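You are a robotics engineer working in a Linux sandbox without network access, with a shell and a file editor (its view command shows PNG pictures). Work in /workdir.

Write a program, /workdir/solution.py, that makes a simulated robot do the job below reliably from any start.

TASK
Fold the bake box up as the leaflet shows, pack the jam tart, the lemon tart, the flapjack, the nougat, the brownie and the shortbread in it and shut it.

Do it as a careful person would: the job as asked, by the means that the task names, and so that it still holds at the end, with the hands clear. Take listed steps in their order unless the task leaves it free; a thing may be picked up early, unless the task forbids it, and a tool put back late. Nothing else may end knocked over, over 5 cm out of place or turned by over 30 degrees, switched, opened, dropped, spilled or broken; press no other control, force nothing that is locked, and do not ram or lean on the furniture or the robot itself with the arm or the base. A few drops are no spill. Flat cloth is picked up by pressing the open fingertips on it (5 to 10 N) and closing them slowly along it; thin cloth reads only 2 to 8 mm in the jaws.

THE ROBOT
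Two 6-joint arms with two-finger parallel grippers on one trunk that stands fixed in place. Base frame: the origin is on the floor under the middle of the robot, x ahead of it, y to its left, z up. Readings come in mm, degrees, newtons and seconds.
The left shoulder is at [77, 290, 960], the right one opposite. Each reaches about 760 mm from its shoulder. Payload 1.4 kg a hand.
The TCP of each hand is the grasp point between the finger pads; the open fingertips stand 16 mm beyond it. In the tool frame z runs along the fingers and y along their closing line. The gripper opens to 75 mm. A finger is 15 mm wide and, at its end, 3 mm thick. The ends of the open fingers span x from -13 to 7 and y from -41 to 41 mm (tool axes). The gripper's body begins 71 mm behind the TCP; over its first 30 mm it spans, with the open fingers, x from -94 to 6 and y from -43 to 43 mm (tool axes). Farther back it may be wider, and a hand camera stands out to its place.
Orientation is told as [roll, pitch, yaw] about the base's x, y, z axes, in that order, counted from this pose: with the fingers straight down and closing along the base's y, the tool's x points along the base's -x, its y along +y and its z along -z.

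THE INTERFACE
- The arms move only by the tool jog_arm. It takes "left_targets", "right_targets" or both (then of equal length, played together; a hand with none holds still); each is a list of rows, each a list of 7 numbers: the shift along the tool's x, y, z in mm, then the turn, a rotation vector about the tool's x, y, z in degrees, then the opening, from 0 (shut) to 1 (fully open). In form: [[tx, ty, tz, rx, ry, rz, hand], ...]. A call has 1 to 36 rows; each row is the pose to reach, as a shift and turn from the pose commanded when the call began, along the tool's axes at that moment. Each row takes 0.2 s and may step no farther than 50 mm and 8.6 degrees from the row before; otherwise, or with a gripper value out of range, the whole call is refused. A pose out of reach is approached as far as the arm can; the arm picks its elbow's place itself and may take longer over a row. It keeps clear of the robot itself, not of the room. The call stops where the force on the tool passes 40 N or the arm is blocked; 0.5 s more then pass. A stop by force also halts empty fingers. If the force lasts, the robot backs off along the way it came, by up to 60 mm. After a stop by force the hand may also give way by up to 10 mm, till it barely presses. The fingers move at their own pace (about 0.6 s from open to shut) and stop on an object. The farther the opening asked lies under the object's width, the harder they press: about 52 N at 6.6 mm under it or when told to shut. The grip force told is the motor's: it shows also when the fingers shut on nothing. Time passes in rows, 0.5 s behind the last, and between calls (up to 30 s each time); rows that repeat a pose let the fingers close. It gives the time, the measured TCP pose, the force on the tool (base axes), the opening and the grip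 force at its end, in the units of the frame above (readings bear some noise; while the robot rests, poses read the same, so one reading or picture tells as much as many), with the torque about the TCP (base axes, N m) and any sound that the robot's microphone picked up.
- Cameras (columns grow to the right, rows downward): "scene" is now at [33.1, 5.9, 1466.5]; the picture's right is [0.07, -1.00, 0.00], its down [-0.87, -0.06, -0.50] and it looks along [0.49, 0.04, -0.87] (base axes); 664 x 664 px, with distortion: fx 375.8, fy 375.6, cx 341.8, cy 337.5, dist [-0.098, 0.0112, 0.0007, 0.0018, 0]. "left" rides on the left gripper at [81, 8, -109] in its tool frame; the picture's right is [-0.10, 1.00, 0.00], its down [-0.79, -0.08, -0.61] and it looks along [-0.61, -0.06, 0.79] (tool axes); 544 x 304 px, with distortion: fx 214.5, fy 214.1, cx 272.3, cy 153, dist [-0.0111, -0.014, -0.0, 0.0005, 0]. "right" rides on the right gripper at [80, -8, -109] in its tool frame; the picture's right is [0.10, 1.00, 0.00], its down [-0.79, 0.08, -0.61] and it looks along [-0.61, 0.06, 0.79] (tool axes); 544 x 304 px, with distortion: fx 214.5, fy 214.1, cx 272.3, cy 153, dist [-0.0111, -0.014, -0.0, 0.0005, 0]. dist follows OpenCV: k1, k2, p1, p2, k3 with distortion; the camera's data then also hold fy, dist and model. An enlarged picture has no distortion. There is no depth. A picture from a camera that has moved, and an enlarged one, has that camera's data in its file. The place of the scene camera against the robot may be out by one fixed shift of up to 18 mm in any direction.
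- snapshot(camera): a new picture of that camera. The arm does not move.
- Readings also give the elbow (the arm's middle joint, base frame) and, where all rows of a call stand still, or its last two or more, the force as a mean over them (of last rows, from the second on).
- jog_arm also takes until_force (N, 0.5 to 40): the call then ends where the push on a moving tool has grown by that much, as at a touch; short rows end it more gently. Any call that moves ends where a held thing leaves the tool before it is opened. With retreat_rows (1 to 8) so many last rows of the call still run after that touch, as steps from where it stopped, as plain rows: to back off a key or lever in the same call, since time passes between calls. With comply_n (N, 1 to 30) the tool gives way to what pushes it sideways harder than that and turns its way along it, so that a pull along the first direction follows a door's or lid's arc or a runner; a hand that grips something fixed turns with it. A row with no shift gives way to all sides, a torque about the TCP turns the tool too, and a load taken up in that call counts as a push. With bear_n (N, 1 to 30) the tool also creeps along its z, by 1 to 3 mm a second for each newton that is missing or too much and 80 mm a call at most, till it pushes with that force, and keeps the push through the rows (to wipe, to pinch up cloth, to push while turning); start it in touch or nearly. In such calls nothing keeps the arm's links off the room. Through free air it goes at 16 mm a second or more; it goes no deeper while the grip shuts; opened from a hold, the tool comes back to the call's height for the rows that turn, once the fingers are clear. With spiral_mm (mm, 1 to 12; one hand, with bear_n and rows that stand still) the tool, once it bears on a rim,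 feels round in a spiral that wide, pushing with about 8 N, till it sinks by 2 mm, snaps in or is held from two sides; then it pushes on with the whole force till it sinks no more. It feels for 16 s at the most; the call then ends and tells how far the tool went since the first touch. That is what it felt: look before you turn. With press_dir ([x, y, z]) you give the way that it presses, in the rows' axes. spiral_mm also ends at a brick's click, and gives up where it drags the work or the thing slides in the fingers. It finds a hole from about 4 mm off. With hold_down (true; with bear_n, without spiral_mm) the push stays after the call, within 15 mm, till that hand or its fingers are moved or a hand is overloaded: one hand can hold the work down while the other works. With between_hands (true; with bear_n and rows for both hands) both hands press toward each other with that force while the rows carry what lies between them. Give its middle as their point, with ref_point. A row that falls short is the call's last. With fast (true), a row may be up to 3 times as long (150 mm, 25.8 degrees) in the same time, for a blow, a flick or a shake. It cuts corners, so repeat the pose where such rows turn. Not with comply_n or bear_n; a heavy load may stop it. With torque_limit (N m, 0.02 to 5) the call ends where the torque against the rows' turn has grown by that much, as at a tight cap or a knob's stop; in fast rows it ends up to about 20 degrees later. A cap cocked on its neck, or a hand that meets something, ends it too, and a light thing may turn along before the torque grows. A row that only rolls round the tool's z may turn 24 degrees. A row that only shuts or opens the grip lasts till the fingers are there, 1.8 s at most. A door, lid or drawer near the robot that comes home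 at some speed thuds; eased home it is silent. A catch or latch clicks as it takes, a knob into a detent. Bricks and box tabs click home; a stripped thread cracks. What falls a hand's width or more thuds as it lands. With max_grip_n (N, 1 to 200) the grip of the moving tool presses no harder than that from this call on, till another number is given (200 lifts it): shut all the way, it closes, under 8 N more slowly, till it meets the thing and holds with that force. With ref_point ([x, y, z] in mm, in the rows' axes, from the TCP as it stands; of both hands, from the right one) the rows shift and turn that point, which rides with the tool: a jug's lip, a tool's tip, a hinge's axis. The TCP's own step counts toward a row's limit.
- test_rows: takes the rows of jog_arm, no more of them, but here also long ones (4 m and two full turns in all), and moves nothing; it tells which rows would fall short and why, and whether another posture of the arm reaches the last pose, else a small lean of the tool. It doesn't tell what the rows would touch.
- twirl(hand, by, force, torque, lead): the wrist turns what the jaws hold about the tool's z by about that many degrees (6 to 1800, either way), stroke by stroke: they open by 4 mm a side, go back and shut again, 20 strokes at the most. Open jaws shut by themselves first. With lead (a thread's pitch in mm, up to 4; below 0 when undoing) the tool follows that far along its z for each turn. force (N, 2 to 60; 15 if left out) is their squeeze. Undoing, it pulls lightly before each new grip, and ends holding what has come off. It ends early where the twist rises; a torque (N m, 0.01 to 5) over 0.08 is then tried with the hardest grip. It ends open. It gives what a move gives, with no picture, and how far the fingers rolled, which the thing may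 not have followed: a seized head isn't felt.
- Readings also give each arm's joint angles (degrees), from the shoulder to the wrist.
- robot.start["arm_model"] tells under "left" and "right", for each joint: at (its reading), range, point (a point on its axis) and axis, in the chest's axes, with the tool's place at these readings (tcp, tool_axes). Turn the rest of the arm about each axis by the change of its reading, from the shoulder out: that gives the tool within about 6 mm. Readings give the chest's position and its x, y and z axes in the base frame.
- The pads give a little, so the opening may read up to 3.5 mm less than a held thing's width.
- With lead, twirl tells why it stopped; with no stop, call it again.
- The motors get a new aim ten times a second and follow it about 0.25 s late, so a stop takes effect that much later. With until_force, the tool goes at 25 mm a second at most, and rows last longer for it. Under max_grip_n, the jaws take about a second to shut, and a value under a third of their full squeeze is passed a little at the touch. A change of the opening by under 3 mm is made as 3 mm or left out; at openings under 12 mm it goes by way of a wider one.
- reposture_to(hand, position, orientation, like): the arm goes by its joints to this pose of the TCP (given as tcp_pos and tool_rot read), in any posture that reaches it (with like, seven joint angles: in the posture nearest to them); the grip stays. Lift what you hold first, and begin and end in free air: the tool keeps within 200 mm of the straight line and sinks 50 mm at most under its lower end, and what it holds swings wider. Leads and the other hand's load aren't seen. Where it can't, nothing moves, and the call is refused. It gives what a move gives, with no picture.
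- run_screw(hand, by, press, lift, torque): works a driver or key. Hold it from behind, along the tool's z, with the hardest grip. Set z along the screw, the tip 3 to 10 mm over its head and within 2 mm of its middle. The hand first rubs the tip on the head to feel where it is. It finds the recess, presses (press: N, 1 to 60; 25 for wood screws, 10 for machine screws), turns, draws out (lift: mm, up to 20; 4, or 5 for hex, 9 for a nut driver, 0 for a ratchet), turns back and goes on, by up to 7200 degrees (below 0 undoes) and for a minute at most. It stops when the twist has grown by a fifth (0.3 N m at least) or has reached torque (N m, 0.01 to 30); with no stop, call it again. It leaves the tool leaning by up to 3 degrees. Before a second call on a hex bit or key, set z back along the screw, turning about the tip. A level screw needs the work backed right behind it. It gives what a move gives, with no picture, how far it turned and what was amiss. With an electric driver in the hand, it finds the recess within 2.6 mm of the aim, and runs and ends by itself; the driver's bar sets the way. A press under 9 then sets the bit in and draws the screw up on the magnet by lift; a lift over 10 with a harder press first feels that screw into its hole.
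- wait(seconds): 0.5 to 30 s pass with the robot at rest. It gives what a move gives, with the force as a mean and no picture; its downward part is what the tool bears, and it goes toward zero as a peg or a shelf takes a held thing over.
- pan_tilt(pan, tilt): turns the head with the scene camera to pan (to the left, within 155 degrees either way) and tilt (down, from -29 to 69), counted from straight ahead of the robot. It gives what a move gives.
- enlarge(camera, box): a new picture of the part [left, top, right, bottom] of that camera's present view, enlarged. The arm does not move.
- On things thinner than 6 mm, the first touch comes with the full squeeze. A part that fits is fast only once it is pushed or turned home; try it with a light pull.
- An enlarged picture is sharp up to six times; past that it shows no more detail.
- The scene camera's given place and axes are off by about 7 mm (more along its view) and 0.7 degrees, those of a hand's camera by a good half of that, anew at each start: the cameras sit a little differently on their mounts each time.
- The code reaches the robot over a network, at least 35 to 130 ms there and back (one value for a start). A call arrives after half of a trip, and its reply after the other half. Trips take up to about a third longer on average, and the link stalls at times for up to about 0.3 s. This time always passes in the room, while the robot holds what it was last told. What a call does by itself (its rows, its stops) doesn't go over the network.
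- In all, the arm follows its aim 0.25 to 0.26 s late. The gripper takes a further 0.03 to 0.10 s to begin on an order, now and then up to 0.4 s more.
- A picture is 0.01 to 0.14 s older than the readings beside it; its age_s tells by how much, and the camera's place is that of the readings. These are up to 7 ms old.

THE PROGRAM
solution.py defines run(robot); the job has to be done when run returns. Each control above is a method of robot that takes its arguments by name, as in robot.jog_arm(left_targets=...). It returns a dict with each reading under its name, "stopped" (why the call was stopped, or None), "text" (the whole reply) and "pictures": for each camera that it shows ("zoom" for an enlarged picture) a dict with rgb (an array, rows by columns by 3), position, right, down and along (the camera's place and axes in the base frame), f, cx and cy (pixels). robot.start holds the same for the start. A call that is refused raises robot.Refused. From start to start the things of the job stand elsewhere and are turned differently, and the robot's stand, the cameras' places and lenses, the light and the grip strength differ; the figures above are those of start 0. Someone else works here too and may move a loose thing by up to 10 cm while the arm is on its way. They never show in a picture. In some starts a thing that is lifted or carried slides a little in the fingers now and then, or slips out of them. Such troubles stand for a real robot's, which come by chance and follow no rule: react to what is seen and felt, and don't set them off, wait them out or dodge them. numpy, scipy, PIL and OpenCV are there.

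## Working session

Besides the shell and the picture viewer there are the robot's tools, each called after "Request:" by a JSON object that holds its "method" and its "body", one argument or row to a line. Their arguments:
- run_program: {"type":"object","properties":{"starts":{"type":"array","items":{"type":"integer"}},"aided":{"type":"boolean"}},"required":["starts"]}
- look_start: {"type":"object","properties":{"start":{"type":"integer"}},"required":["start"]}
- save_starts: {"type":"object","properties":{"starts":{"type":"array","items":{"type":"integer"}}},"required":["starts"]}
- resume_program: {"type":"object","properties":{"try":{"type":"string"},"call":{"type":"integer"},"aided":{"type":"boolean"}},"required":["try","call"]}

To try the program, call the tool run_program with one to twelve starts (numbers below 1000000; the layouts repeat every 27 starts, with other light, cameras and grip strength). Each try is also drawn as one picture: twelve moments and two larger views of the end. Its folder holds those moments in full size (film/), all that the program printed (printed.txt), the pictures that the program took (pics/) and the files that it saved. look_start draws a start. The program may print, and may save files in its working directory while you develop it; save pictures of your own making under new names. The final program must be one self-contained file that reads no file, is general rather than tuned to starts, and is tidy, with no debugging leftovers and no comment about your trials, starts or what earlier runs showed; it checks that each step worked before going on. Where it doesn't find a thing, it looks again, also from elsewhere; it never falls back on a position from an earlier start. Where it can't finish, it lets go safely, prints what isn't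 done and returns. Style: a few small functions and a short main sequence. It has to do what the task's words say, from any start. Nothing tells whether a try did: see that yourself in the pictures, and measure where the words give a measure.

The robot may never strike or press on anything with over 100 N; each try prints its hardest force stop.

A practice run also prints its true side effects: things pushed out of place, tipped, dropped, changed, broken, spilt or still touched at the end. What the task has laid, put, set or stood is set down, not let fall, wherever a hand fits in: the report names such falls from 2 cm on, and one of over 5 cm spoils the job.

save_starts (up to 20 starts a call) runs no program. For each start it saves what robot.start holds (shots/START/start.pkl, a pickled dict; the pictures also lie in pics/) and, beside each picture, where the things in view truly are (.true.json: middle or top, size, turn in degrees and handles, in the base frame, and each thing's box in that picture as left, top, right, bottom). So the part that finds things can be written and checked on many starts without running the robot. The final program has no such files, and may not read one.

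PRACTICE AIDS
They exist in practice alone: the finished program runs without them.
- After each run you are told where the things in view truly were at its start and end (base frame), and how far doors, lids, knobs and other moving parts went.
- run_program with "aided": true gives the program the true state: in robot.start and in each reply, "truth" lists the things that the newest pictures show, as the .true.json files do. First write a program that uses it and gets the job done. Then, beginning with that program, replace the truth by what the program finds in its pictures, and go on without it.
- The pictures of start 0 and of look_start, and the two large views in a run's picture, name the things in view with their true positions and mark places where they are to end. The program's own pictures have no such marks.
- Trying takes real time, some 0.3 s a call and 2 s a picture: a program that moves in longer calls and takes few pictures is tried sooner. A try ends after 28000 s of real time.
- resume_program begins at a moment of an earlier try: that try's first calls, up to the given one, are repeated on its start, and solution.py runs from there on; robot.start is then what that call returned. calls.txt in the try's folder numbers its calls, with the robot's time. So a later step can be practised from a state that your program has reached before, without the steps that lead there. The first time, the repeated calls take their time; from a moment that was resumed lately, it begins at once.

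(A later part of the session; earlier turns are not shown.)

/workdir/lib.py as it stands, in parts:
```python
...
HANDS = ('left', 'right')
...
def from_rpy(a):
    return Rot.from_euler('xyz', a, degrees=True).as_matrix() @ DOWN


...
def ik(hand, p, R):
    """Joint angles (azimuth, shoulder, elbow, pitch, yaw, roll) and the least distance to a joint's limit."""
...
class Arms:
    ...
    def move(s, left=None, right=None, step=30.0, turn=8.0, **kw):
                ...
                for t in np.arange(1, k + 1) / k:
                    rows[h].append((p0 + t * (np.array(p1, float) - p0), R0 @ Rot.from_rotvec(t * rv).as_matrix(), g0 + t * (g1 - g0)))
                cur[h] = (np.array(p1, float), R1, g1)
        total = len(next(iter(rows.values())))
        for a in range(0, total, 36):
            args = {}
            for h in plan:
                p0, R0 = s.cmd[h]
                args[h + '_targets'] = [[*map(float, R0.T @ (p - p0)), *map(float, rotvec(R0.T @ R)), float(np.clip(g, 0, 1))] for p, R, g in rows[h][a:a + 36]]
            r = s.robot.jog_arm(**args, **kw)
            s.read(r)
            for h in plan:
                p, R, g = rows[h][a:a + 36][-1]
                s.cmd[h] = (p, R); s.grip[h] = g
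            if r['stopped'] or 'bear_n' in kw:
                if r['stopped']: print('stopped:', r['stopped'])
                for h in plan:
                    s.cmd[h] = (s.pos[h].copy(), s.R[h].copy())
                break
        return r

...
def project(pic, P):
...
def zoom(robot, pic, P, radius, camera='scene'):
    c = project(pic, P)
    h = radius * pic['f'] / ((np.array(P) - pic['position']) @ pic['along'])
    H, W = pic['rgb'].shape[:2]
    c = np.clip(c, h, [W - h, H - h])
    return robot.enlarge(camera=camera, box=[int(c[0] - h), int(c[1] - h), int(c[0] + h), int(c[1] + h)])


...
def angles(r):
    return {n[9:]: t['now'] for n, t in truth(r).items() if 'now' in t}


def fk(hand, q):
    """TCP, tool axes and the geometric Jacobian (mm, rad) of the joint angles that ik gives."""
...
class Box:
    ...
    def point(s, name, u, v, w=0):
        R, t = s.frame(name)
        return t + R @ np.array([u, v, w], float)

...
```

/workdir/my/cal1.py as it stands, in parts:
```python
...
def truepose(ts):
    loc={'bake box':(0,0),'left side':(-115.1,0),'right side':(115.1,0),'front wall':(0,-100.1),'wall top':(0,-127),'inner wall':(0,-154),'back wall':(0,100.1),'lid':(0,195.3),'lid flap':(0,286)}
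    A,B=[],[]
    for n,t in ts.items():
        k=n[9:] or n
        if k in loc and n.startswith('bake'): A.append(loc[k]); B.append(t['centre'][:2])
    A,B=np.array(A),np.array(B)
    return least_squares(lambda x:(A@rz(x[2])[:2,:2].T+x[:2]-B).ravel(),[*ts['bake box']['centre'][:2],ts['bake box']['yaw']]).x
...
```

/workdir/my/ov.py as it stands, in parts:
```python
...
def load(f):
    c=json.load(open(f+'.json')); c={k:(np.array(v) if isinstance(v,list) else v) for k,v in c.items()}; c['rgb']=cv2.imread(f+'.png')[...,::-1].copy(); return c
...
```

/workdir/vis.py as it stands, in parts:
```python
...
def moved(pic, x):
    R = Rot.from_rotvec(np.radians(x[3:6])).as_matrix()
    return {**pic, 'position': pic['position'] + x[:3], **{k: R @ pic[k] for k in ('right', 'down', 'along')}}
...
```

```bash
cd /workdir; cat > my/tips.py <<'E'
import sys; sys.path.insert(0,'/workdir')
from vis import *
import pickle
ims=[]
mount={(18,'left'):[6.1,-.1,-4],(18,'right'):[-11.3,-.9,6.5],(2,'left'):[-.4,2.3,.3],(2,'right'):[-1.9,-.9,-2.7],(45,'left'):[2.8,2.1,-2.6],(45,'right'):[.4,-.5,1.4]}
for s in (18,2,45):
    L=pickle.load(open(f'runs/016_start{s}/log.pkl','rb')); row=[]
    for h in HANDS:
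        rs=[r for r in L[2:] if r['hand']==h]; pic=rs[0]['pictures'][h]; m=rs[0]['move']
        p=np.array(m[h+'_tcp_pos']); R=from_rpy(m[h+'_tool_rot'])
        im=np.median([r['pictures'][h]['rgb'] for r in rs],0).astype('u1')
        big=cv2.resize(im[100:240,180:370],None,fx=5,fy=5,interpolation=cv2.INTER_CUBIC)
        c=moved(pic,np.r_[R@mount[s,h],0,0,0])
        F=np.array([(x,sg*y,z) for sg in (-1,1) for x,y,z in ((-8,37.5,16),(-8,41,16),(5,37.5,16),(5,41,16),(5,37.5,-20),(5,37.5,-50))])
        for q in project(c,F@R.T+p): cv2.circle(big,tuple(int(v) for v in (q-[180,100]+.5)*5),3,(0,255,0),-1)
        row.append(big); print(s,h,R.T@(pic['position']-p),pic['f'],pic['cx'],pic['cy'],m[h+'_finger_gap'])
    ims.append(np.hstack(row))
cv2.imwrite('my/v.jpg',np.vstack(ims)[...,::-1])
E
python my/tips.py
```

```text
18 left [  79.     7.7 -110.8] 214.5 272.3 153.0 75.0
18 right [  81.    -6.8 -109.2] 214.5 272.3 153.0 75.0
2 left [  79.     8.  -110.8] 214.5 272.3 153.0 75.2
2 right [  80.8   -6.8 -109.4] 214.5 272.3 153.0 75.2
45 left [  79.1    7.7 -111. ] 214.5 272.3 153.0 74.9
45 right [  81.1   -7.  -109.2] 214.5 272.3 153.0 74.9
```

View /workdir/my/v.jpg

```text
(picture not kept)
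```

```bash
cd /workdir; mkdir -p src; cat > src/a_arm.py <<'E'
import cv2
import numpy as np
from scipy.ndimage import gaussian_filter, map_coordinates
from scipy.optimize import least_squares
from scipy.spatial import cKDTree
from scipy.spatial.transform import Rotation

# Lengths are in mm, angles in degrees, forces in newtons.
HANDS = ('left', 'right')
SHOULDER = {'left': np.array([60, 300, 960.0]), 'right': np.array([60, -300, 960.0])}
LIMITS = np.array([[-140, -88, 14, -88, -88, -118], [140, 118, 175, 88, 88, 118]])
STIFFNESS = np.array([80, 80, 80, 10, 10, 10]) * 1000.0
DOWN = np.diag([-1.0, 1.0, -1.0])
X, Y, UP = np.eye(3)
TIP = np.array([-2, 0, 15.5])
TABLE, CARD = 740.0, 2.8


class Trouble(Exception):
    """The job cannot go on."""


def other(hand):
    return HANDS[hand == 'left']


def unit(v):
    return v / np.linalg.norm(v, axis=-1, keepdims=True)


def turn(axis, angle):
    """The rotation matrices about an axis, for one angle or an array of them."""
    x, y, z = axis
    K = np.array([[0, -z, y], [z, 0, -x], [-y, x, 0]]) / np.sqrt(x * x + y * y + z * z)
    a = np.radians(angle)[..., None, None]
    return np.eye(3) + np.sin(a) * K + (1 - np.cos(a)) * (K @ K)


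def spun(vector):
    return Rotation.from_rotvec(vector, degrees=True).as_matrix()


def spin_of(R):
    return Rotation.from_matrix(R).as_rotvec(degrees=True)


def polar(a, b, angle):
    return a * np.cos(np.radians(angle)) + b * np.sin(np.radians(angle))


def aim(azimuth, tilt, roll):
    """The fingers point down, lean by tilt toward azimuth, and are rolled about themselves."""
    return turn(UP, azimuth) @ turn(-Y, tilt) @ turn(UP, roll) @ DOWN


def forward(hand, q):
    """The TCP, the tool's axes and the Jacobian at these joint angles."""
    p, R, points, axes = SHOULDER[hand], np.eye(3), [], []
    for axis, angle, link in zip((UP, Y, Y, Y, UP, X), q - [0, 0, 90, 0, 0, 0],
                                 ((20, 0, 0), (0, 0, 264), (245, 0, 60), (74, 0, 0), (0, 0, 0), (166.3, 0, -44))):
        points.append(p)
        axes.append(R @ axis)
        R = R @ turn(axis, angle)
        p = p + R @ link
    return p, R @ turn(Y, 90), np.vstack([np.cross(axes, p - np.array(points)).T, np.transpose(axes)])


def inverse(hand, p, R):
    """The joint angles of tool poses, and how many degrees each pose keeps from the nearest limit."""
    w = p - 166.3 * R[..., 2] - 44 * R[..., 0] - SHOULDER[hand]
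    azimuth = np.degrees(np.arctan2(w[..., 1], w[..., 0]))
    R = turn(UP, -azimuth) @ R
    yaw = np.degrees(np.arcsin(np.clip(R[..., 1, 2], -1, 1)))
    pitch = np.arctan2(-R[..., 0, 2], -R[..., 2, 2]) + np.pi / 2
    r, h = np.hypot(w[..., 0], w[..., 1]) - 20 - 74 * np.cos(pitch), w[..., 2] + 74 * np.sin(pitch)
    d, a, b = np.hypot(r, h), 264.0, 252.2
    shoulder = 90 - np.degrees(np.arctan2(h, r) + np.arccos(np.clip((a * a + d * d - b * b) / (2 * a * d), -1, 1)))
    elbow = 193.76 - np.degrees(np.arccos(np.clip((a * a + b * b - d * d) / (2 * a * b), -1, 1)))
    pitch = np.degrees(pitch)
    M = np.swapaxes(turn(Y, pitch) @ turn(UP, yaw) @ turn(Y, 90), -1, -2) @ R
    roll = np.degrees(np.arctan2(M[..., 1, 0], M[..., 0, 0]))
    q = np.stack([azimuth, shoulder, elbow, pitch - shoulder - elbow + 90, yaw, roll], -1)
    return q, np.minimum(np.minimum(q - LIMITS[0], LIMITS[1] - q).min(-1), a + b - d)


class Pose:
    """A hand's true pose and opening, with the force that it is to exert at a point."""

    def __init__(self, point, R, gap, force=(0, 0, 0), tool_point=TIP):
        self.point, self.R, self.gap, self.force = np.array(point, float), R, gap, np.array(force, float)
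        self.p = self.point - R @ tool_point

    def shifted(self, by, gap=None):
        return Pose(self.p + self.R @ TIP + by, self.R, self.gap if gap is None else gap)


class Arms:
    """Moves the hands by true poses: it allows for the joints' zero errors and for their give under load."""

    def __init__(self, robot):
        self.robot, self.reply = robot, robot.start
        self.zero = {h: np.zeros(6) for h in HANDS}
        self.told = {h: (*self.read(h), self.gap(h)) for h in HANDS}

    def read(self, hand):
        R = Rotation.from_euler('xyz', self.reply[hand + '_tool_rot'], degrees=True).as_matrix() @ DOWN
        return np.array(self.reply[hand + '_tcp_pos'], float), R

    def gap(self, hand):
        return self.reply[hand + '_finger_gap']

    def joints(self, hand):
        return inverse(hand, *self.read(hand))[0] + self.zero[hand]

    def pose(self, hand):
        p, R, _ = forward(hand, self.joints(hand))
        return Pose(p + R @ TIP, R, self.gap(hand))

    def command(self, hand, pose):
        q = inverse(hand, pose.p, pose.R)[0]
        wrench = np.r_[pose.force, np.cross(pose.point - pose.p, pose.force)]
        give = np.degrees(forward(hand, q)[2].T @ wrench / STIFFNESS)
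        return (*forward(hand, q + give - self.zero[hand])[:2], pose.gap)

    def move(self, hand, way, step=30.0, **options):
        """Goes through these poses, by at most step mm in a row."""
        rows, (p0, R0, g0) = [], self.told[hand]
        for p1, R1, g1 in (self.command(hand, pose) for pose in way):
            spin = spin_of(R0.T @ R1)
            n = int(max(np.linalg.norm(p1 - p0) / step, np.linalg.norm(spin) / min(8, step))) + 1
            rows += [(p0 + t * (p1 - p0), R0 @ spun(t * spin), g0 + t * (g1 - g0)) for t in np.arange(1, n + 1) / n]
            p0, R0, g0 = p1, R1, g1
        for part in np.array_split(np.arange(len(rows)), (len(rows) + 35) // 36):
            p0, R0, _ = self.told[hand]
            targets = [[*map(float, R0.T @ (p - p0)), *map(float, spin_of(R0.T @ R)), float(np.clip(g / 75, 0, 1))]
                       for p, R, g in (rows[i] for i in part)]
            self.reply = self.robot.jog_arm(**{hand + '_targets': targets}, **options)
            if self.reply['stopped']:
                print('stopped:', self.reply['stopped'])
                self.told[hand] = (*self.read(hand), self.gap(hand))
                return False
            self.told[hand] = rows[part[-1]]
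        return True

    def way_to(self, hand, goal, height=130):
        """The poses that lead up, across by the joints, and down to the goal."""
        def above(pose):
            high = pose.shifted(max(0, TABLE + height - pose.point[2]) * UP)
            home = unit((SHOULDER[hand] - high.p) * [1, 1, 0])
            for _ in range(15):
                if inverse(hand, high.p, high.R)[1] < 4 and np.linalg.norm(high.p - SHOULDER[hand]) > 400:
                    high = high.shifted(10 * home)
            return high
        here = self.pose(hand)
        here.gap = self.told[hand][2]
        a, b = above(here), above(goal)
        qa, qb = inverse(hand, a.p, a.R)[0], inverse(hand, b.p, b.R)[0]
        way = [here.shifted(min(60, a.p[2] - here.p[2]) * UP), a]
        for t in np.linspace(0, 1, int(np.abs(qa - qb).max() / 7) + 2)[1:]:
            p, R, _ = forward(hand, qa + t * (qb - qa))
            tip = p + R @ TIP
            way.append(Pose(tip + max(0, min(a.point[2], b.point[2]) - tip[2]) * UP, R, goal.gap))
        return way + [goal.shifted(min(60, b.p[2] - goal.p[2]) * UP), goal]

    def travel(self, hand, goal, height=130):
        return self.move(hand, self.way_to(hand, goal, height), 45)

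    def park(self, *hands):
        for hand in hands:
            self.travel(hand, PARKED[hand])

    def wait(self, seconds):
        self.reply = self.robot.wait(seconds=seconds)


PARKED = {'left': Pose([230, 470, 975], aim(20, 0, 0), 75), 'right': Pose([230, -400, 975], aim(-15, 0, 0), 75)}

E
cat > src/b_box.py <<'E'

def mirrored(points):
    return points + [(-u, v) for u, v in points[::-1]]


def die_line():
    """The panels of the flat blank (u to its right, v toward its lid): parent, point on the crease, way out, outline."""
    panels = {
        'base': (None, (0, 0), (0, 0), mirrored([(91.5, -76.5), (91.5, 76.5)])),
        'front wall': ('base', (0, -76.5), (0, -1), mirrored([(91.5, -123.7), (91.5, -76.5)])),
        'wall top': ('front wall', (0, -123.7), (0, -1), mirrored([(87.5, -130.4), (87.5, -123.7)])),
        'inner wall': ('wall top', (0, -130.4), (0, -1),
                       mirrored([(32, -174.3), (35, -177.5), (64, -177.5), (67, -174.3), (85, -174.3), (87.5, -130.4)])),
        'back wall': ('base', (0, 76.5), (0, 1), mirrored([(91.5, 76.5), (91.5, 123.7)])),
        'lid': ('back wall', (0, 123.7), (0, 1), mirrored([(88, 123.7), (88, 267)])),
        'lid flap': ('lid', (0, 267), (0, 1), mirrored([(81, 267), (72, 305)]))}
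    for side, s in (('left', -1), ('right', 1)):
        for name, parent, at, out, outline in (
                ('side', 'base', (91.5, 0), (1, 0), [(91.5, -73.3), (138.7, -73.3), (138.7, 73.3), (91.5, 73.3)]),
                ('front ear', side + ' side', (115.7, -73.3), (0, -1),
                 [(94.5, -132), (126, -132), (137, -111), (137, -73.3), (94.5, -73.3)]),
                ('back ear', side + ' side', (115.7, 73.3), (0, 1),
                 [(94.5, 73.3), (137, 73.3), (137, 107), (127, 126.5), (94.5, 126.5)]),
                ('lid wing', 'lid', (88, 195), (1, 0),
                 [(88, 128), (95, 130), (103, 135), (115, 151), (126, 172), (126, 245), (88, 260)])):
            panels[side + ' ' + name] = (parent, (s * at[0], at[1]), (s * out[0], out[1]), [(s * u, v) for u, v in outline[::s]])
    return {name: (parent, np.array([*at, 0.0]), np.array([*out, 0.0]), np.array(outline, float))
            for name, (parent, at, out, outline) in panels.items()}


PANELS = die_line()


class Box:
    """The blank's place (x, y, yaw) on the table and the angle of each crease."""

    def __init__(self, place, angles=None):
        self.place = np.array(place, float)
        self.angles = {name: 0.0 for name in PANELS} | (angles or {})

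    def but(self, angles=None, place=None):
        return Box(self.place if place is None else place, self.angles | (angles or {}))

    def frame(self, name):
        parent, at, out, _ = PANELS[name]
        if parent is None:
            return turn(UP, self.place[2]), np.array([*self.place[:2], TABLE + CARD / 2])
        R, t = self.frame(parent)
        fold = turn((out[1], -out[0], 0), self.angles[name])
        return R @ fold, t + R @ (at - fold @ at)

    def at(self, u, v, height=0.0):
        """The point so high over the table at these coordinates of the base."""
        R, t = self.frame('base')
        return t + R @ [u, v, height - CARD / 2]

    def crease(self, name):
        """A crease's middle, the way its flap points when unfolded, and the way it folds."""
        parent, at, out, _ = PANELS[name]
        R, t = self.frame(parent)
        return t + R @ at, R @ out, R[:, 2]

E
cat > mk.sh <<'E'
#!/bin/bash
cd /workdir; cat src/[a-y]_*.py > core.py
E
chmod +x mk.sh; ./mk.sh
cat > dev.py <<'E'
from core import *
np.set_printoptions(precision=1, suppress=True, linewidth=200)
ZERO={18:{'left':[-0.6,0.6,-0.6,0.7,0.8,4.5],'right':[0.75,-0.9,1.65,-2.4,-0.75,0.35]}}
def truth(r): return {t['name']: t for t in r.get('truth', [])}
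def tangles(r): return {n[9:]: t['now'] for n, t in truth(r).items() if 'now' in t}
def upd(A,box):
    t=truth(A.reply)
    if 'bake box' in t: box.place[:]=[*t['bake box']['centre'][:2],t['bake box']['yaw']]
    box.angles.update(tangles(A.reply))
def rep(A,box,tag,*names,h=None):
    upd(A,box); an=tangles(A.reply); snd={k:v for k,v in A.reply.items() if 'sound' in k or 'hear' in k}
    print(tag,box.place,[an.get(n) for n in names],'' if h is None else 'gap %.1f f %.1f F %s'%(A.gap(h),A.reply[h+'_finger_force'],np.array(A.reply[h+'_force'])),snd or '',flush=True)
def begin(robot,layout=18):
    if 'left_tcp_pos' not in robot.start: robot.start=robot.wait(seconds=.5)
    A=Arms(robot); A.zero={h:np.array(ZERO[layout][h]) for h in HANDS}; box=Box([0,0,0]); upd(A,box)
    return A,box
def look(robot,box,u=0,v=0,r=170):
    sc=robot.snapshot(camera='scene')['pictures']['scene'] if not hasattr(look,'sc') else look.sc
    look.sc=sc
    import lib
    return lib.zoom(robot,sc,box.at(u,v,20),r)
E
python - <<'E'
import sys; sys.path.insert(0,'/workdir')
from dev import *
import lib,time
rng=np.random.default_rng(0); e=0
for i in range(300):
    q=rng.uniform([-90,-20,30,-80,-70,-110],[90,80,150,80,70,110]); p,R,J=forward('left',q); p2,R2,J2=lib.fk('left',q)
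    q2,m=inverse('left',p,R); q3,m3=lib.ik('left',p,R)
    e=max(e,np.abs(p-p2).max(),np.abs(J-J2).max(),np.abs(q2-q3).max())
print(e)
t=time.time(); [inverse('left',p,R) for i in range(1000)]; print(time.time()-t); t=time.time(); [forward('left',q) for i in range(1000)]; print(time.time()-t)
E
cat > solution.py <<'E'
import sys; sys.path.insert(0,'/workdir')
from dev import *
def straddle(H,o,d,tau,gap,sign,lean,N,share=0.0):
    """inner fingertip d inside the crease on the card; hand tilted by tau"""
    a=np.cross(o,UP)
    R=turn(a,tau)@turn(o,lean)@np.column_stack([np.cross(sign*o,-UP),sign*o,-UP])
    inner=np.array([-2,-sign*gap/2,15.5])
    P=Pose(H-d*o+1.4*UP,R,gap,-N*UP,inner)
    P.point=P.point+share*gap*o
    return P
def fold(A,box,name,h,L,d,tau1,gap1,N=14,G=9):
    H,o,n=box.crease(name)
    best=max(((min(inverse(h,P.p,P.R)[1] for P in (straddle(H,o,d,t,g,s,l,0) for t,g in ((-3,75),(tau1,gap1))))-.7*abs(l),s,l) for s in (1,-1) for l in range(-20,21,5)))
    _,s,l=best; print(name,h,best)
    S=lambda tau,gap,N,share=0,d=d: straddle(H,o,d,tau,gap,s,l,N,share)
    g0=min(75,L+d+7)
    A.travel(h,S(-2.5,g0,0).shifted(15*UP))
    A.move(h,[S(-2.5,g0,0),S(-2.5,g0,N,.3)],8); rep(A,box,'down',name,h=h)
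    P=S(-2.5,L+d,N,.3); P.gap=L+d-9
    A.move(h,[P]*5,3,max_grip_n=G); rep(A,box,'nipped',name,h=h)
    g1=A.gap(h); d1=g1-L
    def at(tau):
        th=np.radians(tau)+np.arcsin(d1/L*np.sin(np.radians(tau)))
        return np.sqrt(d1*d1+L*L+2*d1*L*np.cos(th))
    for a,b in ((-2.5,10),(10,20),(20,32)):
        way=[]
        for t in np.linspace(a,b,5)[1:]:
            P=S(t,at(t),N); P.gap=at(b)-4; way.append(P)
        A.move(h,way,4); rep(A,box,'tau %d'%b,name,h=h)
    A.move(h,[S(t,g,N) for t,g in zip(np.linspace(32,tau1,12),np.linspace(at(32)-4,gap1,12))]+[S(tau1,gap1,N)]*2,5,max_grip_n=20); rep(A,box,'over',name,h=h)
    A.wait(8); rep(A,box,'held',name,h=h)
    A.move(h,[S(tau1,55,N/2),S(20,55,0).shifted(5*UP),S(10,55,0).shifted(50*UP)],10); rep(A,box,'rest',name,h=h)
def run(robot):
    A,box=begin(robot)
    A.park('left','right'); upd(A,box)
    fold(A,box,'left side','left',47.2,20,46,17)
    fold(A,box,'right side','left',47.2,20,46,17)
    A.park('left'); look(robot,box)
E
```

```text
6.821210263296962e-13
0.08517193794250488
0.13153362274169922
```

Request:
{"method": "run_program", "body": {
  "starts": [18],
  "aided": true
}}

```text
start 18: the program ran to its end; ended at 67 s after 23 calls; force stops 0; side effects: none; picture: runs/017_start18/film.png
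truly, at the start (base frame, mm): bake box middle [405.0, 189.0, 741.0], turned -89.0 degrees; jam tart middle [385.0, -54.0, 752.0], turned -176.0 degrees; bake box inside top [407.0, 189.0, 743.0], turned -89.0 degrees; lemon tart middle [309.0, -53.0, 752.0], turned 172.0 degrees; flapjack middle [384.0, -129.0, 753.0], turned -177.0 degrees; nougat middle [308.0, -128.0, 754.0], turned 176.0 degrees; brownie middle [383.0, -204.0, 754.0], turned -173.0 degrees; shortbread middle [307.0, -203.0, 752.0], turned 174.0 degrees; baking tray middle [346.0, -129.0, 744.0], turned 179.0 degrees; bake box right front ear middle [304.0, 72.0, 741.0], turned to -0.0 degrees (shut 90.0, open 0.0); bake box front wall middle [305.0, 187.0, 741.0], turned to -0.0 degrees (shut 90.0, open 0.0); bake box right side middle [407.0, 73.0, 741.0], turned to 0.0 degrees (shut 90.0, open 0.0); bake box wall top middle [278.0, 186.0, 741.0], turned to -0.0 degrees (shut 90.0, open 0.0); bake box inner wall middle [251.0, 186.0, 741.0], turned to 0.0 degrees (shut 90.0, open 0.0); bake box right back ear middle [507.0, 75.0, 741.0], turned to 0.0 degrees (shut 90.0, open 0.0); bake box left front ear middle [300.0, 302.0, 741.0], turned to -0.0 degrees (shut 90.0, open 0.0)
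truly, at the end (base frame, mm): bake box middle [404.0, 189.0, 742.0], turned -89.0 degrees; jam tart middle [385.0, -54.0, 752.0], turned -176.0 degrees; bake box inside top [406.0, 189.0, 743.0], turned -89.0 degrees; lemon tart middle [309.0, -53.0, 752.0], turned 172.0 degrees; flapjack middle [384.0, -129.0, 753.0], turned -177.0 degrees; nougat middle [308.0, -128.0, 754.0], turned 176.0 degrees; brownie middle [383.0, -204.0, 754.0], turned -173.0 degrees; shortbread middle [307.0, -203.0, 752.0], turned 174.0 degrees; bake box left front ear middle [299.0, 302.0, 745.0], turned to 0.0 degrees (shut 90.0, open 0.0); bake box left side middle [402.0, 304.0, 745.0], turned to 8.7 degrees (shut 90.0, open 0.0); bake box inner wall middle [250.0, 186.0, 742.0], turned to -0.0 degrees (shut 90.0, open 0.0); bake box wall top middle [277.0, 187.0, 742.0], turned to -0.0 degrees (shut 90.0, open 0.0); bake box front wall middle [304.0, 187.0, 742.0], turned to 0.0 degrees (shut 90.0, open 0.0); baking tray middle [346.0, -129.0, 744.0], turned 179.0 degrees; bake box left back ear middle [501.0, 306.0, 745.0], turned to 0.0 degrees (shut 90.0, open 0.0)
truly, parts that move: bake box right front ear turns from 90 (shut) to 0 (open) degrees: -0 at the start, -0 to -0 on the way, 0 at the end; bake box front wall turns from 90 (shut) to 0 (open) degrees: -0 at the start, -0 to -0 on the way, 0 at the end; bake box right side turns from 90 (shut) to 0 (open) degrees: 0 at the start, 0 to 16.5 on the way, 4.4 at the end; bake box wall top turns from 90 (shut) to 0 (open) degrees: -0 at the start, -0 to -0 on the way, -0 at the end; bake box inner wall turns from 90 (shut) to 0 (open) degrees: 0 at the start, 0 to 0 on the way, -0 at the end; bake box right back ear turns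 from 90 (shut) to 0 (open) degrees: 0 at the start, 0 to 0 on the way, 0 at the end; bake box left front ear turns from 90 (shut) to 0 (open) degrees: -0 at the start, -0 to -0 on the way, 0 at the end; bake box left side turns from 90 (shut) to 0 (open) degrees: 0 at the start, 0 to 29 on the way, 8.7 at the end
left side left (np.float64(35.331183297577205), 1, -10)
down [405. 189. -89.] [0.0] gap 75.0 f 0.0 F [-0.6 -1.6 12.7] 
nipped [404. 192. -89.] [-0.0] gap 62.8 f 6.5 F [ 0.2  2.3 11.4] 
tau 10 [404. 192. -89.] [16.6] gap 60.0 f 7.6 F [-0.8  1.4 11. ] 
tau 20 [404. 192. -89.] [29.0] gap 57.5 f 4.9 F [-2.7  3.8 13.8] 
tau 32 [404. 192. -89.] [8.6] gap 55.9 f 0.0 F [-1.6  3.6 13.2] 
over [404. 192. -89.] [8.6] gap 15.4 f 0.1 F [-0.6  1.7 11.8] 
held [404. 192. -89.] [8.6] gap 15.4 f 0.2 F [-1.1  1.6 11.8] 
rest [404. 190. -89.] [8.6] gap 55.4 f 0.1 F [-1.  -0.4 -0.9] 
right side left (np.float64(40.63319522446574), -1, 5)
down [404. 190. -89.] [0.0] gap 74.1 f 0.0 F [ 4.  -0.6 12.6] 
nipped [404. 189. -89.] [0.4] gap 67.9 f 8.2 F [ 1.1 -0.4 13.4] 
tau 10 [404. 189. -89.] [16.5] gap 64.6 f 8.1 F [ 1.8 -2.1 12.4] 
tau 20 [404. 189. -89.] [4.4] gap 62.8 f 0.1 F [-0.5 -0.2 12.9] 
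tau 32 [404. 189. -89.] [4.4] gap 59.1 f 0.0 F [ 1.4 -0.9 11.5] 
over [404. 187. -89.] [4.4] gap 16.1 f 0.1 F [ 1.  -1.9 11.7] 
held [404. 187. -89.] [4.4] gap 16.1 f 0.2 F [ 1.3 -1.6 11.9] 
rest [404. 189. -89.] [4.4] gap 55.0 f 0.2 F [ 4.9 -3.  -1.7]
```

```bash
cd /workdir; python - <<'E'
s=open('solution.py').read()
a=s.index("    A.move(h,[S(-2.5,g0,0),S(-2.5,g0,N,.3)],8)"); b=s.index("    A.move(h,[S(t,g,N) for")
s=s[:a]+'''    for top in tops:
        A.move(h,[S(-2.5,g0,0),S(-2.5,g0,N,.3)],8)
        P=S(-2.5,L+d,N,.3); P.gap=L+d-12
        A.move(h,[P]*5,3,max_grip_n=G); rep(A,box,'nipped',name,h=h)
        g1=A.gap(h); d1=g1-L
        def at(tau):
            th=np.radians(tau)+np.arcsin(d1/L*np.sin(np.radians(tau)))
            return np.sqrt(d1*d1+L*L+2*d1*L*np.cos(th))
        way=[]
        for t in np.linspace(-2.5,top,7)[1:]:
            P=S(t,at(t),N); P.gap=at(top)-8; way.append(P)
        A.move(h,way,8); rep(A,box,'tau %d'%top,name,h=h)
        if top<30:
            A.move(h,[S(top,g0,0).shifted(3*UP),S(-2.5,g0,0).shifted(3*UP)],12); rep(A,box,'between',name)
'''+s[b:]
s=s.replace("N=14,G=9):","N=14,G=9,tops=(20,32)):").replace("at(32)-4","at(32)-8")
s=s.replace("'left',47.2,20,46,17)\n    A.park","'left',47.2,20,46,17,N=20,G=14)\n    A.park")
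open('solution.py','w').write(s)
E
cat runs/017_start18/calls.txt | head -4
```

```text
1 3.6 s jog_arm
2 6.6 s jog_arm
3 10.2 s jog_arm
4 12.2 s jog_arm
```

Request:
{"method": "resume_program", "body": {
  "try": "017_start18",
  "call": 2,
  "aided": true
}}

```text
start 18: the program ran to its end; ended at 80 s after 27 calls; force stops 0; side effects: none; picture: runs/018_start18/film.png
truly, at the start (base frame, mm): bake box middle [405.0, 189.0, 741.0], turned -89.0 degrees; jam tart middle [385.0, -54.0, 752.0], turned -176.0 degrees; bake box inside top [407.0, 189.0, 743.0], turned -89.0 degrees; lemon tart middle [309.0, -53.0, 752.0], turned 172.0 degrees; flapjack middle [384.0, -129.0, 753.0], turned -177.0 degrees; nougat middle [308.0, -128.0, 754.0], turned 176.0 degrees; brownie middle [383.0, -204.0, 754.0], turned -173.0 degrees; shortbread middle [307.0, -203.0, 752.0], turned 174.0 degrees; baking tray middle [346.0, -129.0, 744.0], turned 179.0 degrees; bake box right front ear middle [304.0, 72.0, 741.0], turned to -0.0 degrees (shut 90.0, open 0.0); bake box front wall middle [305.0, 187.0, 741.0], turned to -0.0 degrees (shut 90.0, open 0.0); bake box right side middle [407.0, 73.0, 741.0], turned to 0.0 degrees (shut 90.0, open 0.0); bake box wall top middle [278.0, 186.0, 741.0], turned to -0.0 degrees (shut 90.0, open 0.0); bake box inner wall middle [251.0, 186.0, 741.0], turned to 0.0 degrees (shut 90.0, open 0.0); bake box right back ear middle [507.0, 75.0, 741.0], turned to 0.0 degrees (shut 90.0, open 0.0); bake box left front ear middle [300.0, 302.0, 741.0], turned to -0.0 degrees (shut 90.0, open 0.0)
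truly, at the end (base frame, mm): bake box middle [404.0, 190.0, 742.0], turned -89.0 degrees; jam tart middle [385.0, -54.0, 752.0], turned -176.0 degrees; bake box inside top [406.0, 190.0, 743.0], turned -89.0 degrees; lemon tart middle [309.0, -53.0, 752.0], turned 172.0 degrees; flapjack middle [384.0, -129.0, 753.0], turned -177.0 degrees; nougat middle [308.0, -128.0, 754.0], turned 176.0 degrees; brownie middle [383.0, -204.0, 754.0], turned -173.0 degrees; shortbread middle [307.0, -203.0, 752.0], turned 174.0 degrees; bake box left front ear middle [300.0, 304.0, 742.0], turned to 0.0 degrees (shut 90.0, open 0.0); bake box left side middle [402.0, 306.0, 742.0], turned to 0.0 degrees (shut 90.0, open 0.0); bake box inner wall middle [250.0, 188.0, 742.0], turned to -0.0 degrees (shut 90.0, open 0.0); bake box wall top middle [277.0, 188.0, 742.0], turned to -0.0 degrees (shut 90.0, open 0.0); bake box front wall middle [304.0, 189.0, 742.0], turned to 0.1 degrees (shut 90.0, open 0.0); baking tray middle [346.0, -129.0, 744.0], turned 179.0 degrees; bake box left back ear middle [502.0, 307.0, 742.0], turned to 0.0 degrees (shut 90.0, open 0.0)
truly, parts that move: bake box right front ear turns from 90 (shut) to 0 (open) degrees: -0 at the start, -0 to -0 on the way, 0 at the end; bake box front wall turns from 90 (shut) to 0 (open) degrees: -0 at the start, -0 to 0.1 on the way, 0.1 at the end; bake box right side turns from 90 (shut) to 0 (open) degrees: 0 at the start, 0 to 18.8 on the way, 18.6 at the end; bake box wall top turns from 90 (shut) to 0 (open) degrees: -0 at the start, -0 to -0 on the way, -0 at the end; bake box inner wall turns from 90 (shut) to 0 (open) degrees: 0 at the start, 0 to 0 on the way, -0 at the end; bake box right back ear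 turns from 90 (shut) to 0 (open) degrees: 0 at the start, 0 to 0 on the way, 0 at the end; bake box left front ear turns from 90 (shut) to 0 (open) degrees: -0 at the start, -0 to -0 on the way, 0 at the end; bake box left side turns from 90 (shut) to 0 (open) degrees: 0 at the start, 0 to 0.6 on the way, 0 at the end
left side left (np.float64(35.331183297577205), 1, -10)
nipped [405. 191. -89.] [0.5] gap 62.6 f 7.1 F [ 0.4  2.  13.7] 
tau 20 [405. 191. -89.] [0.1] gap 52.9 f 0.0 F [-1.2  1.7 10.7] 
between [405. 190. -89.] [0.1]  
nipped [404. 191. -89.] [0.6] gap 62.3 f 7.6 F [ 2.6  3.7 10.2] 
tau 32 [404. 192. -89.] [0.0] gap 51.3 f 0.0 F [-1.5  1.9 12.9] 
over [404. 192. -89.] [0.0] gap 18.6 f 0.0 F [-1.3  2.1 12.2] 
held [404. 192. -89.] [0.0] gap 18.9 f 0.0 F [-0.1  2.9 12.5] 
rest [404. 191. -89.] [0.0] gap 55.0 f 0.1 F [ 3.7 -1.7 -1.8] 
right side left (np.float64(40.59072483980887), -1, 5)
nipped [404. 189. -89.] [0.1] gap 70.6 f 9.4 F [ 1.5 -2.6 19. ] 
tau 20 [404. 189. -89.] [0.0] gap 60.0 f 0.0 F [ 2.5 -0.7 15.1] 
between [404. 189. -89.] [0.0]  
nipped [404. 189. -89.] [0.3] gap 70.2 f 15.0 F [ 0.3 -1.2 16.3] 
tau 32 [404. 190. -89.] [18.8] gap 57.3 f 0.1 F [-0.8 -2.7 16.2] 
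over [404. 189. -89.] [18.6] gap 18.4 f 0.0 F [ 0.8 -2.7 16.4] 
held [404. 189. -89.] [18.6] gap 18.4 f 0.0 F [ 1.4 -1.9 17.9] 
rest [404. 190. -89.] [18.6] gap 55.0 f 0.0 F [-3.6  2.3 -0.4]
```

```bash
cd /workdir; python - <<'E'
s=open('solution.py').read()
s=s[:s.index('def fold')]+'''
def test(A,box,name,h,L,d):
    H,o,n=box.crease(name)
    best=max(((min(inverse(h,P.p,P.R)[1] for P in (straddle(H,o,d,t,g,s,l,0) for t,g in ((-3,75),(46,17))))-1.7*abs(l),s,l) for s in (1,-1) for l in range(-20,21,5)))
    _,s,l=best; print(name,h,best)
    S=lambda tau,gap,N,share=0,d=d: straddle(H,o,d,tau,gap,s,l,N,share)
    g0=75
    A.travel(h,S(-2.5,g0,0).shifted(15*UP))
    for G,N,rate,share in ((9,14,1,.3),(9,14,5,.3),(9,20,5,.5),(14,24,5,.3),(14,24,1,.3),(18,30,5,.3)):
        A.move(h,[S(-2.5,g0,0),S(-2.5,g0,N,share)],8)
        P=S(-2.5,L+d,N,share); P.gap=L+d-14
        A.move(h,[P]*7,3,max_grip_n=G); g1=A.gap(h); f1=A.reply[h+'_finger_force']; p=A.pose(h)
        tilt=np.degrees(np.arcsin((s*p.R[:,1])[2]))
        way=[S(5,L+d,N)]; way[0].gap=P.gap
        A.move(h,way,rate); rep(A,box,'G%d N%d rate%d sh%.1f: nip %.1f f%.1f tilt %.1f z %.1f ->'%(G,N,rate,share,g1,f1,tilt,p.point[2]),name,h=h)
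        A.move(h,[S(5,g0,N/2),S(5,g0,0).shifted(3*UP),S(-2.5,g0,0).shifted(3*UP)],12); upd(A,box); print('    rest',box.angles[name])
def run(robot):
    A,box=begin(robot)
    test(A,box,'left side','left',47.2,19)
    test(A,box,'right side','left',47.2,17)
'''
open('solution.py','w').write(s)
E
```

```text
(no output)
```

Request:
{"method": "resume_program", "body": {
  "try": "017_start18",
  "call": 2,
  "aided": true
}}

```text
start 18: the program ran to its end; ended at 108 s after 50 calls; force stops 0; side effects: none; picture: runs/019_start18/film.png
truly, at the start (base frame, mm): bake box middle [405.0, 189.0, 741.0], turned -89.0 degrees; jam tart middle [385.0, -54.0, 752.0], turned -176.0 degrees; bake box inside top [407.0, 189.0, 743.0], turned -89.0 degrees; lemon tart middle [309.0, -53.0, 752.0], turned 172.0 degrees; flapjack middle [384.0, -129.0, 753.0], turned -177.0 degrees; nougat middle [308.0, -128.0, 754.0], turned 176.0 degrees; brownie middle [383.0, -204.0, 754.0], turned -173.0 degrees; shortbread middle [307.0, -203.0, 752.0], turned 174.0 degrees; baking tray middle [346.0, -129.0, 744.0], turned 179.0 degrees; bake box right front ear middle [304.0, 72.0, 741.0], turned to -0.0 degrees (shut 90.0, open 0.0); bake box front wall middle [305.0, 187.0, 741.0], turned to -0.0 degrees (shut 90.0, open 0.0); bake box right side middle [407.0, 73.0, 741.0], turned to 0.0 degrees (shut 90.0, open 0.0); bake box wall top middle [278.0, 186.0, 741.0], turned to -0.0 degrees (shut 90.0, open 0.0); bake box inner wall middle [251.0, 186.0, 741.0], turned to 0.0 degrees (shut 90.0, open 0.0); bake box right back ear middle [507.0, 75.0, 741.0], turned to 0.0 degrees (shut 90.0, open 0.0); bake box left front ear middle [300.0, 302.0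, 741.0], turned to -0.0 degrees (shut 90.0, open 0.0)
truly, at the end (base frame, mm): bake box middle [405.0, 190.0, 742.0], turned -89.0 degrees; jam tart middle [385.0, -54.0, 752.0], turned -176.0 degrees; bake box inside top [406.0, 190.0, 743.0], turned -89.0 degrees; lemon tart middle [309.0, -53.0, 752.0], turned 172.0 degrees; flapjack middle [384.0, -129.0, 753.0], turned -177.0 degrees; nougat middle [308.0, -128.0, 754.0], turned 176.0 degrees; brownie middle [383.0, -204.0, 754.0], turned -173.0 degrees; shortbread middle [307.0, -203.0, 752.0], turned 174.0 degrees; bake box right side middle [406.0, 74.0, 742.0], turned to 0.0 degrees (shut 90.0, open 0.0); bake box right back ear middle [506.0, 76.0, 742.0], turned to 0.1 degrees (shut 90.0, open 0.0); bake box right front ear middle [304.0, 73.0, 742.0], turned to 0.0 degrees (shut 90.0, open 0.0); bake box back wall middle [505.0, 191.0, 742.0], turned to -0.0 degrees (shut 90.0, open 0.0); bake box front wall middle [304.0, 188.0, 742.0], turned to 0.0 degrees (shut 90.0, open 0.0); bake box wall top middle [277.0, 188.0, 742.0], turned to -0.0 degrees (shut 90.0, open 0.0); bake box inner wall middle [251.0, 188.0, 742.0], turned to -0.0 degrees (shut 90.0, open 0.0); bake box right lid wing middle [604.0, 87.0, 742.0], turned to 0.0 degrees (shut 90.0, open 0.0)
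truly, parts that move: bake box right front ear turns from 90 (shut) to 0 (open) degrees: -0 at the start, -0 to -0 on the way, 0 at the end; bake box front wall turns from 90 (shut) to 0 (open) degrees: -0 at the start, -0 to 0.1 on the way, 0 at the end; bake box right side turns from 90 (shut) to 0 (open) degrees: 0 at the start, 0 to 10.8 on the way, 0 at the end; bake box wall top turns from 90 (shut) to 0 (open) degrees: -0 at the start, -0 to -0 on the way, -0 at the end; bake box inner wall turns from 90 (shut) to 0 (open) degrees: 0 at the start, 0 to 0 on the way, -0 at the end; bake box right back ear turns from 90 (shut) to 0 (open) degrees: 0 at the start, 0 to 0.1 on the way, 0.1 at the end; bake box left front ear turns from 90 (shut) to 0 (open) degrees: -0 at the start, -0 to -0 on the way, 0 at the end; bake box left side turns from 90 (shut) to 0 (open) degrees: 0 at the start, 0 to 9.8 on the way, 0 at the end
left side left (np.float64(25.917637027296166), 1, 0)
G9 N14 rate1 sh0.3: nip 62.1 f7.4 tilt -1.7 z 738.8 -> [405. 191. -89.] [9.5] gap 61.9 f 5.4 F [ 0.4  1.9 15.2] 
    rest 0.1
G9 N14 rate5 sh0.3: nip 62.8 f8.9 tilt -1.8 z 738.6 -> [405. 191. -89.] [8.8] gap 62.6 f 7.1 F [ 0.5  2.3 13.6] 
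    rest 0.0
G9 N20 rate5 sh0.5: nip 65.3 f8.2 tilt -2.0 z 737.8 -> [404. 192. -89.] [9.4] gap 65.1 f 6.1 F [ 0.   2.8 19.1] 
    rest 0.0
G14 N24 rate5 sh0.3: nip 68.1 f12.2 tilt -1.6 z 737.5 -> [404. 193. -89.] [9.2] gap 67.6 f 10.5 F [ 0.8  2.7 23.4] 
    rest 0.0
G14 N24 rate1 sh0.3: nip 72.0 f13.0 tilt -1.5 z 737.3 -> [404. 194. -90.] [9.1] gap 71.5 f 9.8 F [ 0.8  1.8 22.6] 
    rest 0.0
G18 N30 rate5 sh0.3: nip 72.9 f15.2 tilt -1.4 z 736.6 -> [404. 194. -90.] [9.8] gap 72.5 f 14.5 F [ 0.6  2.  27.4] 
    rest 0.0
right side left (np.float64(39.11700272244393), -1, 0)
G9 N14 rate1 sh0.3: nip 62.6 f6.9 tilt -2.3 z 739.0 -> [404. 192. -89.] [9.2] gap 59.8 f 9.7 F [ 1.  -0.4 12.3] 
    rest 0.0
G9 N14 rate5 sh0.3: nip 64.4 f5.6 tilt -2.3 z 739.0 -> [404. 194. -89.] [-0.0] gap 57.3 f 0.1 F [ 2.1 -1.9 11.4] 
    rest 0.0
G9 N20 rate5 sh0.5: nip 62.3 f10.5 tilt -2.5 z 738.0 -> [404. 192. -89.] [10.2] gap 61.9 f 8.9 F [ 2.2 -2.  17. ] 
    rest 0.0
G14 N24 rate5 sh0.3: nip 65.5 f15.1 tilt -2.3 z 737.5 -> [405. 191. -89.] [10.4] gap 65.1 f 12.7 F [ 0.5 -2.3 19.9] 
    rest 0.1
G14 N24 rate1 sh0.3: nip 65.8 f15.0 tilt -2.4 z 737.4 -> [405. 190. -89.] [10.4] gap 65.3 f 12.7 F [ 0.8 -0.4 18.5] 
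    rest 0.0
G18 N30 rate5 sh0.3: nip 66.9 f14.2 tilt -2.4 z 735.7 -> [405. 190. -89.] [10.8] gap 66.5 f 16.3 F [ 1.7 -2.  26.3] 
    rest 0.0
```

```bash
cd /workdir; python - <<'E'
s=open('solution.py').read()
s=s[:s.index('def test')]+'''
def fold(A,box,name,h,L,d,tau1,peak,N=26,G=16,lean=None):
    H,o,n=box.crease(name)
    best=max(((min(inverse(h,P.p,P.R)[1] for P in (straddle(H,o,d,t,g,s,l,0) for t,g in ((-3,75),(tau1,17))))-1.2*abs(l),s,l) for s in (1,-1) for l in range(-20,21,5)))
    _,s,l=best; print(name,h,best)
    S=lambda tau,gap,N,share=0: straddle(H,o,d,tau,gap,s,l,N,share)
    def with_gap(P,g): P.gap=g; return P
    A.travel(h,S(-2.5,75,0).shifted(15*UP))
    A.move(h,[S(-2.5,75,0),S(-2.5,75,N,.3)],8)
    A.move(h,[with_gap(S(-2.5,L+d,N,.3),L+d-20)]*7,3,max_grip_n=G); rep(A,box,'nipped',name,h=h)
    d1=A.gap(h)-L
    def chord(tau):
        th=np.radians(tau)+np.arcsin(d1/L*np.sin(np.radians(tau)))
        return np.sqrt(d1*d1+L*L+2*d1*L*np.cos(th))
    A.move(h,[with_gap(S(t,chord(t),N),L+d-20) for t in np.linspace(0,30,11)],8); rep(A,box,'lifted',name,h=h)
    g1=(d1*np.sin(np.radians(180-peak))+3)/np.cos(np.radians(peak-90-tau1))
    A.move(h,[S(t,g,k) for t,g,k in zip(np.linspace(30,tau1,12),np.linspace(A.gap(h),g1,12),np.linspace(N,16,12))]+[S(tau1,g1,16)]*2,8); rep(A,box,'over',name,h=h)
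    A.wait(8); rep(A,box,'held',name,h=h)
    A.move(h,[S(tau1,55,8),S(20,55,0).shifted(5*UP),S(10,55,0).shifted(50*UP)],10); rep(A,box,'rest',name,h=h)
def run(robot):
    A,box=begin(robot)
    fold(A,box,'left side','left',47.2,19,46,138)
    fold(A,box,'right side','left',47.2,19,46,138)
    A.park('left'); look(robot,box)
'''
open('solution.py','w').write(s)
E
```

```text
(no output)
```

Request:
{"method": "resume_program", "body": {
  "try": "017_start18",
  "call": 2,
  "aided": true
}}

```text
start 18: the program ran to its end; ended at 67 s after 17 calls; force stops 0; side effects: none; picture: runs/020_start18/film.png
truly, at the start (base frame, mm): bake box middle [405.0, 189.0, 741.0], turned -89.0 degrees; jam tart middle [385.0, -54.0, 752.0], turned -176.0 degrees; bake box inside top [407.0, 189.0, 743.0], turned -89.0 degrees; lemon tart middle [309.0, -53.0, 752.0], turned 172.0 degrees; flapjack middle [384.0, -129.0, 753.0], turned -177.0 degrees; nougat middle [308.0, -128.0, 754.0], turned 176.0 degrees; brownie middle [383.0, -204.0, 754.0], turned -173.0 degrees; shortbread middle [307.0, -203.0, 752.0], turned 174.0 degrees; baking tray middle [346.0, -129.0, 744.0], turned 179.0 degrees; bake box right front ear middle [304.0, 72.0, 741.0], turned to -0.0 degrees (shut 90.0, open 0.0); bake box front wall middle [305.0, 187.0, 741.0], turned to -0.0 degrees (shut 90.0, open 0.0); bake box right side middle [407.0, 73.0, 741.0], turned to 0.0 degrees (shut 90.0, open 0.0); bake box wall top middle [278.0, 186.0, 741.0], turned to -0.0 degrees (shut 90.0, open 0.0); bake box inner wall middle [251.0, 186.0, 741.0], turned to 0.0 degrees (shut 90.0, open 0.0); bake box right back ear middle [507.0, 75.0, 741.0], turned to 0.0 degrees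 (shut 90.0, open 0.0); bake box left front ear middle [300.0, 302.0, 741.0], turned to -0.0 degrees (shut 90.0, open 0.0)
truly, at the end (base frame, mm): bake box middle [407.0, 174.0, 742.0], turned -87.0 degrees; jam tart middle [385.0, -54.0, 752.0], turned -176.0 degrees; bake box inside top [408.0, 174.0, 743.0], turned -87.0 degrees; lemon tart middle [309.0, -53.0, 752.0], turned 172.0 degrees; flapjack middle [384.0, -129.0, 753.0], turned -177.0 degrees; nougat middle [308.0, -128.0, 754.0], turned 176.0 degrees; brownie middle [383.0, -204.0, 754.0], turned -173.0 degrees; shortbread middle [307.0, -203.0, 752.0], turned 174.0 degrees; bake box left front ear middle [299.0, 283.0, 749.0], turned to 0.0 degrees (shut 90.0, open 0.0); bake box left side middle [401.0, 288.0, 749.0], turned to 19.3 degrees (shut 90.0, open 0.0); bake box inner wall middle [253.0, 166.0, 742.0], turned to -0.0 degrees (shut 90.0, open 0.0); bake box wall top middle [280.0, 168.0, 742.0], turned to -0.0 degrees (shut 90.0, open 0.0); bake box front wall middle [307.0, 169.0, 742.0], turned to 0.0 degrees (shut 90.0, open 0.0); baking tray middle [346.0, -129.0, 744.0], turned 179.0 degrees; bake box left back ear middle [501.0, 293.0, 749.0], turned to 0.0 degrees (shut 90.0, open 0.0)
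truly, parts that move: bake box right front ear turns from 90 (shut) to 0 (open) degrees: -0 at the start, -0 to -0 on the way, 0 at the end; bake box front wall turns from 90 (shut) to 0 (open) degrees: -0 at the start, -0 to 0.1 on the way, 0 at the end; bake box right side turns from 90 (shut) to 0 (open) degrees: 0 at the start, 0 to 0 on the way, 0 at the end; bake box wall top turns from 90 (shut) to 0 (open) degrees: -0 at the start, -0 to -0 on the way, -0 at the end; bake box inner wall turns from 90 (shut) to 0 (open) degrees: 0 at the start, 0 to 0 on the way, -0 at the end; bake box right back ear turns from 90 (shut) to 0 (open) degrees: 0 at the start, 0 to 0.1 on the way, 0.1 at the end; bake box left front ear turns from 90 (shut) to 0 (open) degrees: -0 at the start, -0 to -0 on the way, 0 at the end; bake box left side turns from 90 (shut) to 0 (open) degrees: 0 at the start, 0 to 42.1 on the way, 19.3 at the end
left side left (np.float64(30.549943756913777), 1, -10)
nipped [404. 192. -89.] [0.0] gap 64.4 f 12.5 F [-0.3  0.3 23.2] 
lifted [404. 192. -89.] [42.1] gap 55.4 f 6.5 F [-1.4  5.  24.2] 
over [405. 186. -89.] [19.3] gap 13.3 f 0.0 F [-2.5  5.2 13.5] 
held [405. 186. -89.] [19.3] gap 13.3 f 0.0 F [ 0.7  2.8 12.1] 
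rest [407. 177. -87.] [19.3] gap 55.0 f 0.0 F [ 1.6 -1.   0.1] 
right side left (np.float64(37.69413250131233), -1, 5)
nipped [407. 175. -87.] [0.0] gap 69.0 f 14.6 F [ 1.4 -1.2 22.4] 
lifted [407. 175. -87.] [0.0] gap 44.6 f 0.0 F [ 1.2 -0.5 21.9] 
over [407. 174. -87.] [0.0] gap 18.9 f 0.1 F [ 0.5 -0.2 14.3] 
held [407. 174. -87.] [0.0] gap 18.9 f 0.1 F [ 0.3 -0.5 14.3] 
rest [407. 174. -87.] [0.0] gap 55.2 f 0.1 F [-1.   1.2 -0.8]
```

```bash
cd /workdir; cat runs/020_start18/calls.txt | tr '\n' ';'; cp solution.py my/exp_fold.py; python - <<'E'
s=open('solution.py').read()
s=s[:s.index('def fold')]+'''
import lib
def run(robot):
    A,box=begin(robot); name,h,L,d,N,G='right side','left',47.2,19,26,16
    A.told['left']=(*A.read('left'),55)
    H,o,n=box.crease(name); s,l=-1,5
    S=lambda tau,gap,N,share=0: straddle(H,o,d,tau,gap,s,l,N,share)
    def with_gap(P,g): P.gap=g; return P
    E=H+L*o
    A.travel(h,S(-2.5,75,0).shifted(15*UP))
    R=aim(5,38,0); cam=E+[-215,-12,62]; P=Pose(cam-R@np.array([81,-8,-109])+R@TIP,R,75); print(P.point,inverse('right',P.p,P.R))
    A.travel('right',P)
    pr=robot.snapshot(camera='right')['pictures']['right']
    def shot():
        W=A.pose('right'); p0,R0=A.read('right'); loc=W.R.T@(E-12*o+6*UP-W.p)+[11,0,-6]
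        lib.zoom(robot,pr,p0+R0@loc,48,'right')
    A.move(h,[S(-2.5,75,0),S(-2.5,75,N,.3)],8); shot()
    A.move(h,[with_gap(S(-2.5,L+d,N,.3),L+d-20)]*7,3,max_grip_n=G); rep(A,box,'nipped',name,h=h); shot()
    d1=A.gap(h)-L
    def chord(tau):
        th=np.radians(tau)+np.arcsin(d1/L*np.sin(np.radians(tau)))
        return np.sqrt(d1*d1+L*L+2*d1*L*np.cos(th))
    for t in (0,3,9,18,27,33):
        A.move(h,[with_gap(S(t,chord(t),N),L+d-20)],3); rep(A,box,'lifted',name,h=h); shot()
'''
open('solution.py','w').write(s)
E
```

```text
1 3.6 s jog_arm;2 6.6 s jog_arm;3 10.2 s jog_arm;4 13.0 s jog_arm;5 15.2 s jog_arm;6 18.0 s jog_arm;7 21.8 s jog_arm;8 30.4 s wait;9 33.9 s jog_arm;10 37.3 s jog_arm;11 40.1 s jog_arm;12 42.3 s jog_arm;13 45.8 s jog_arm;14 49.4 s jog_arm;15 58.0 s wait;16 61.6 s jog_arm;17 66.6 s jog_arm;18 66.7 s snapshot;19 66.8 s enlarge;
```

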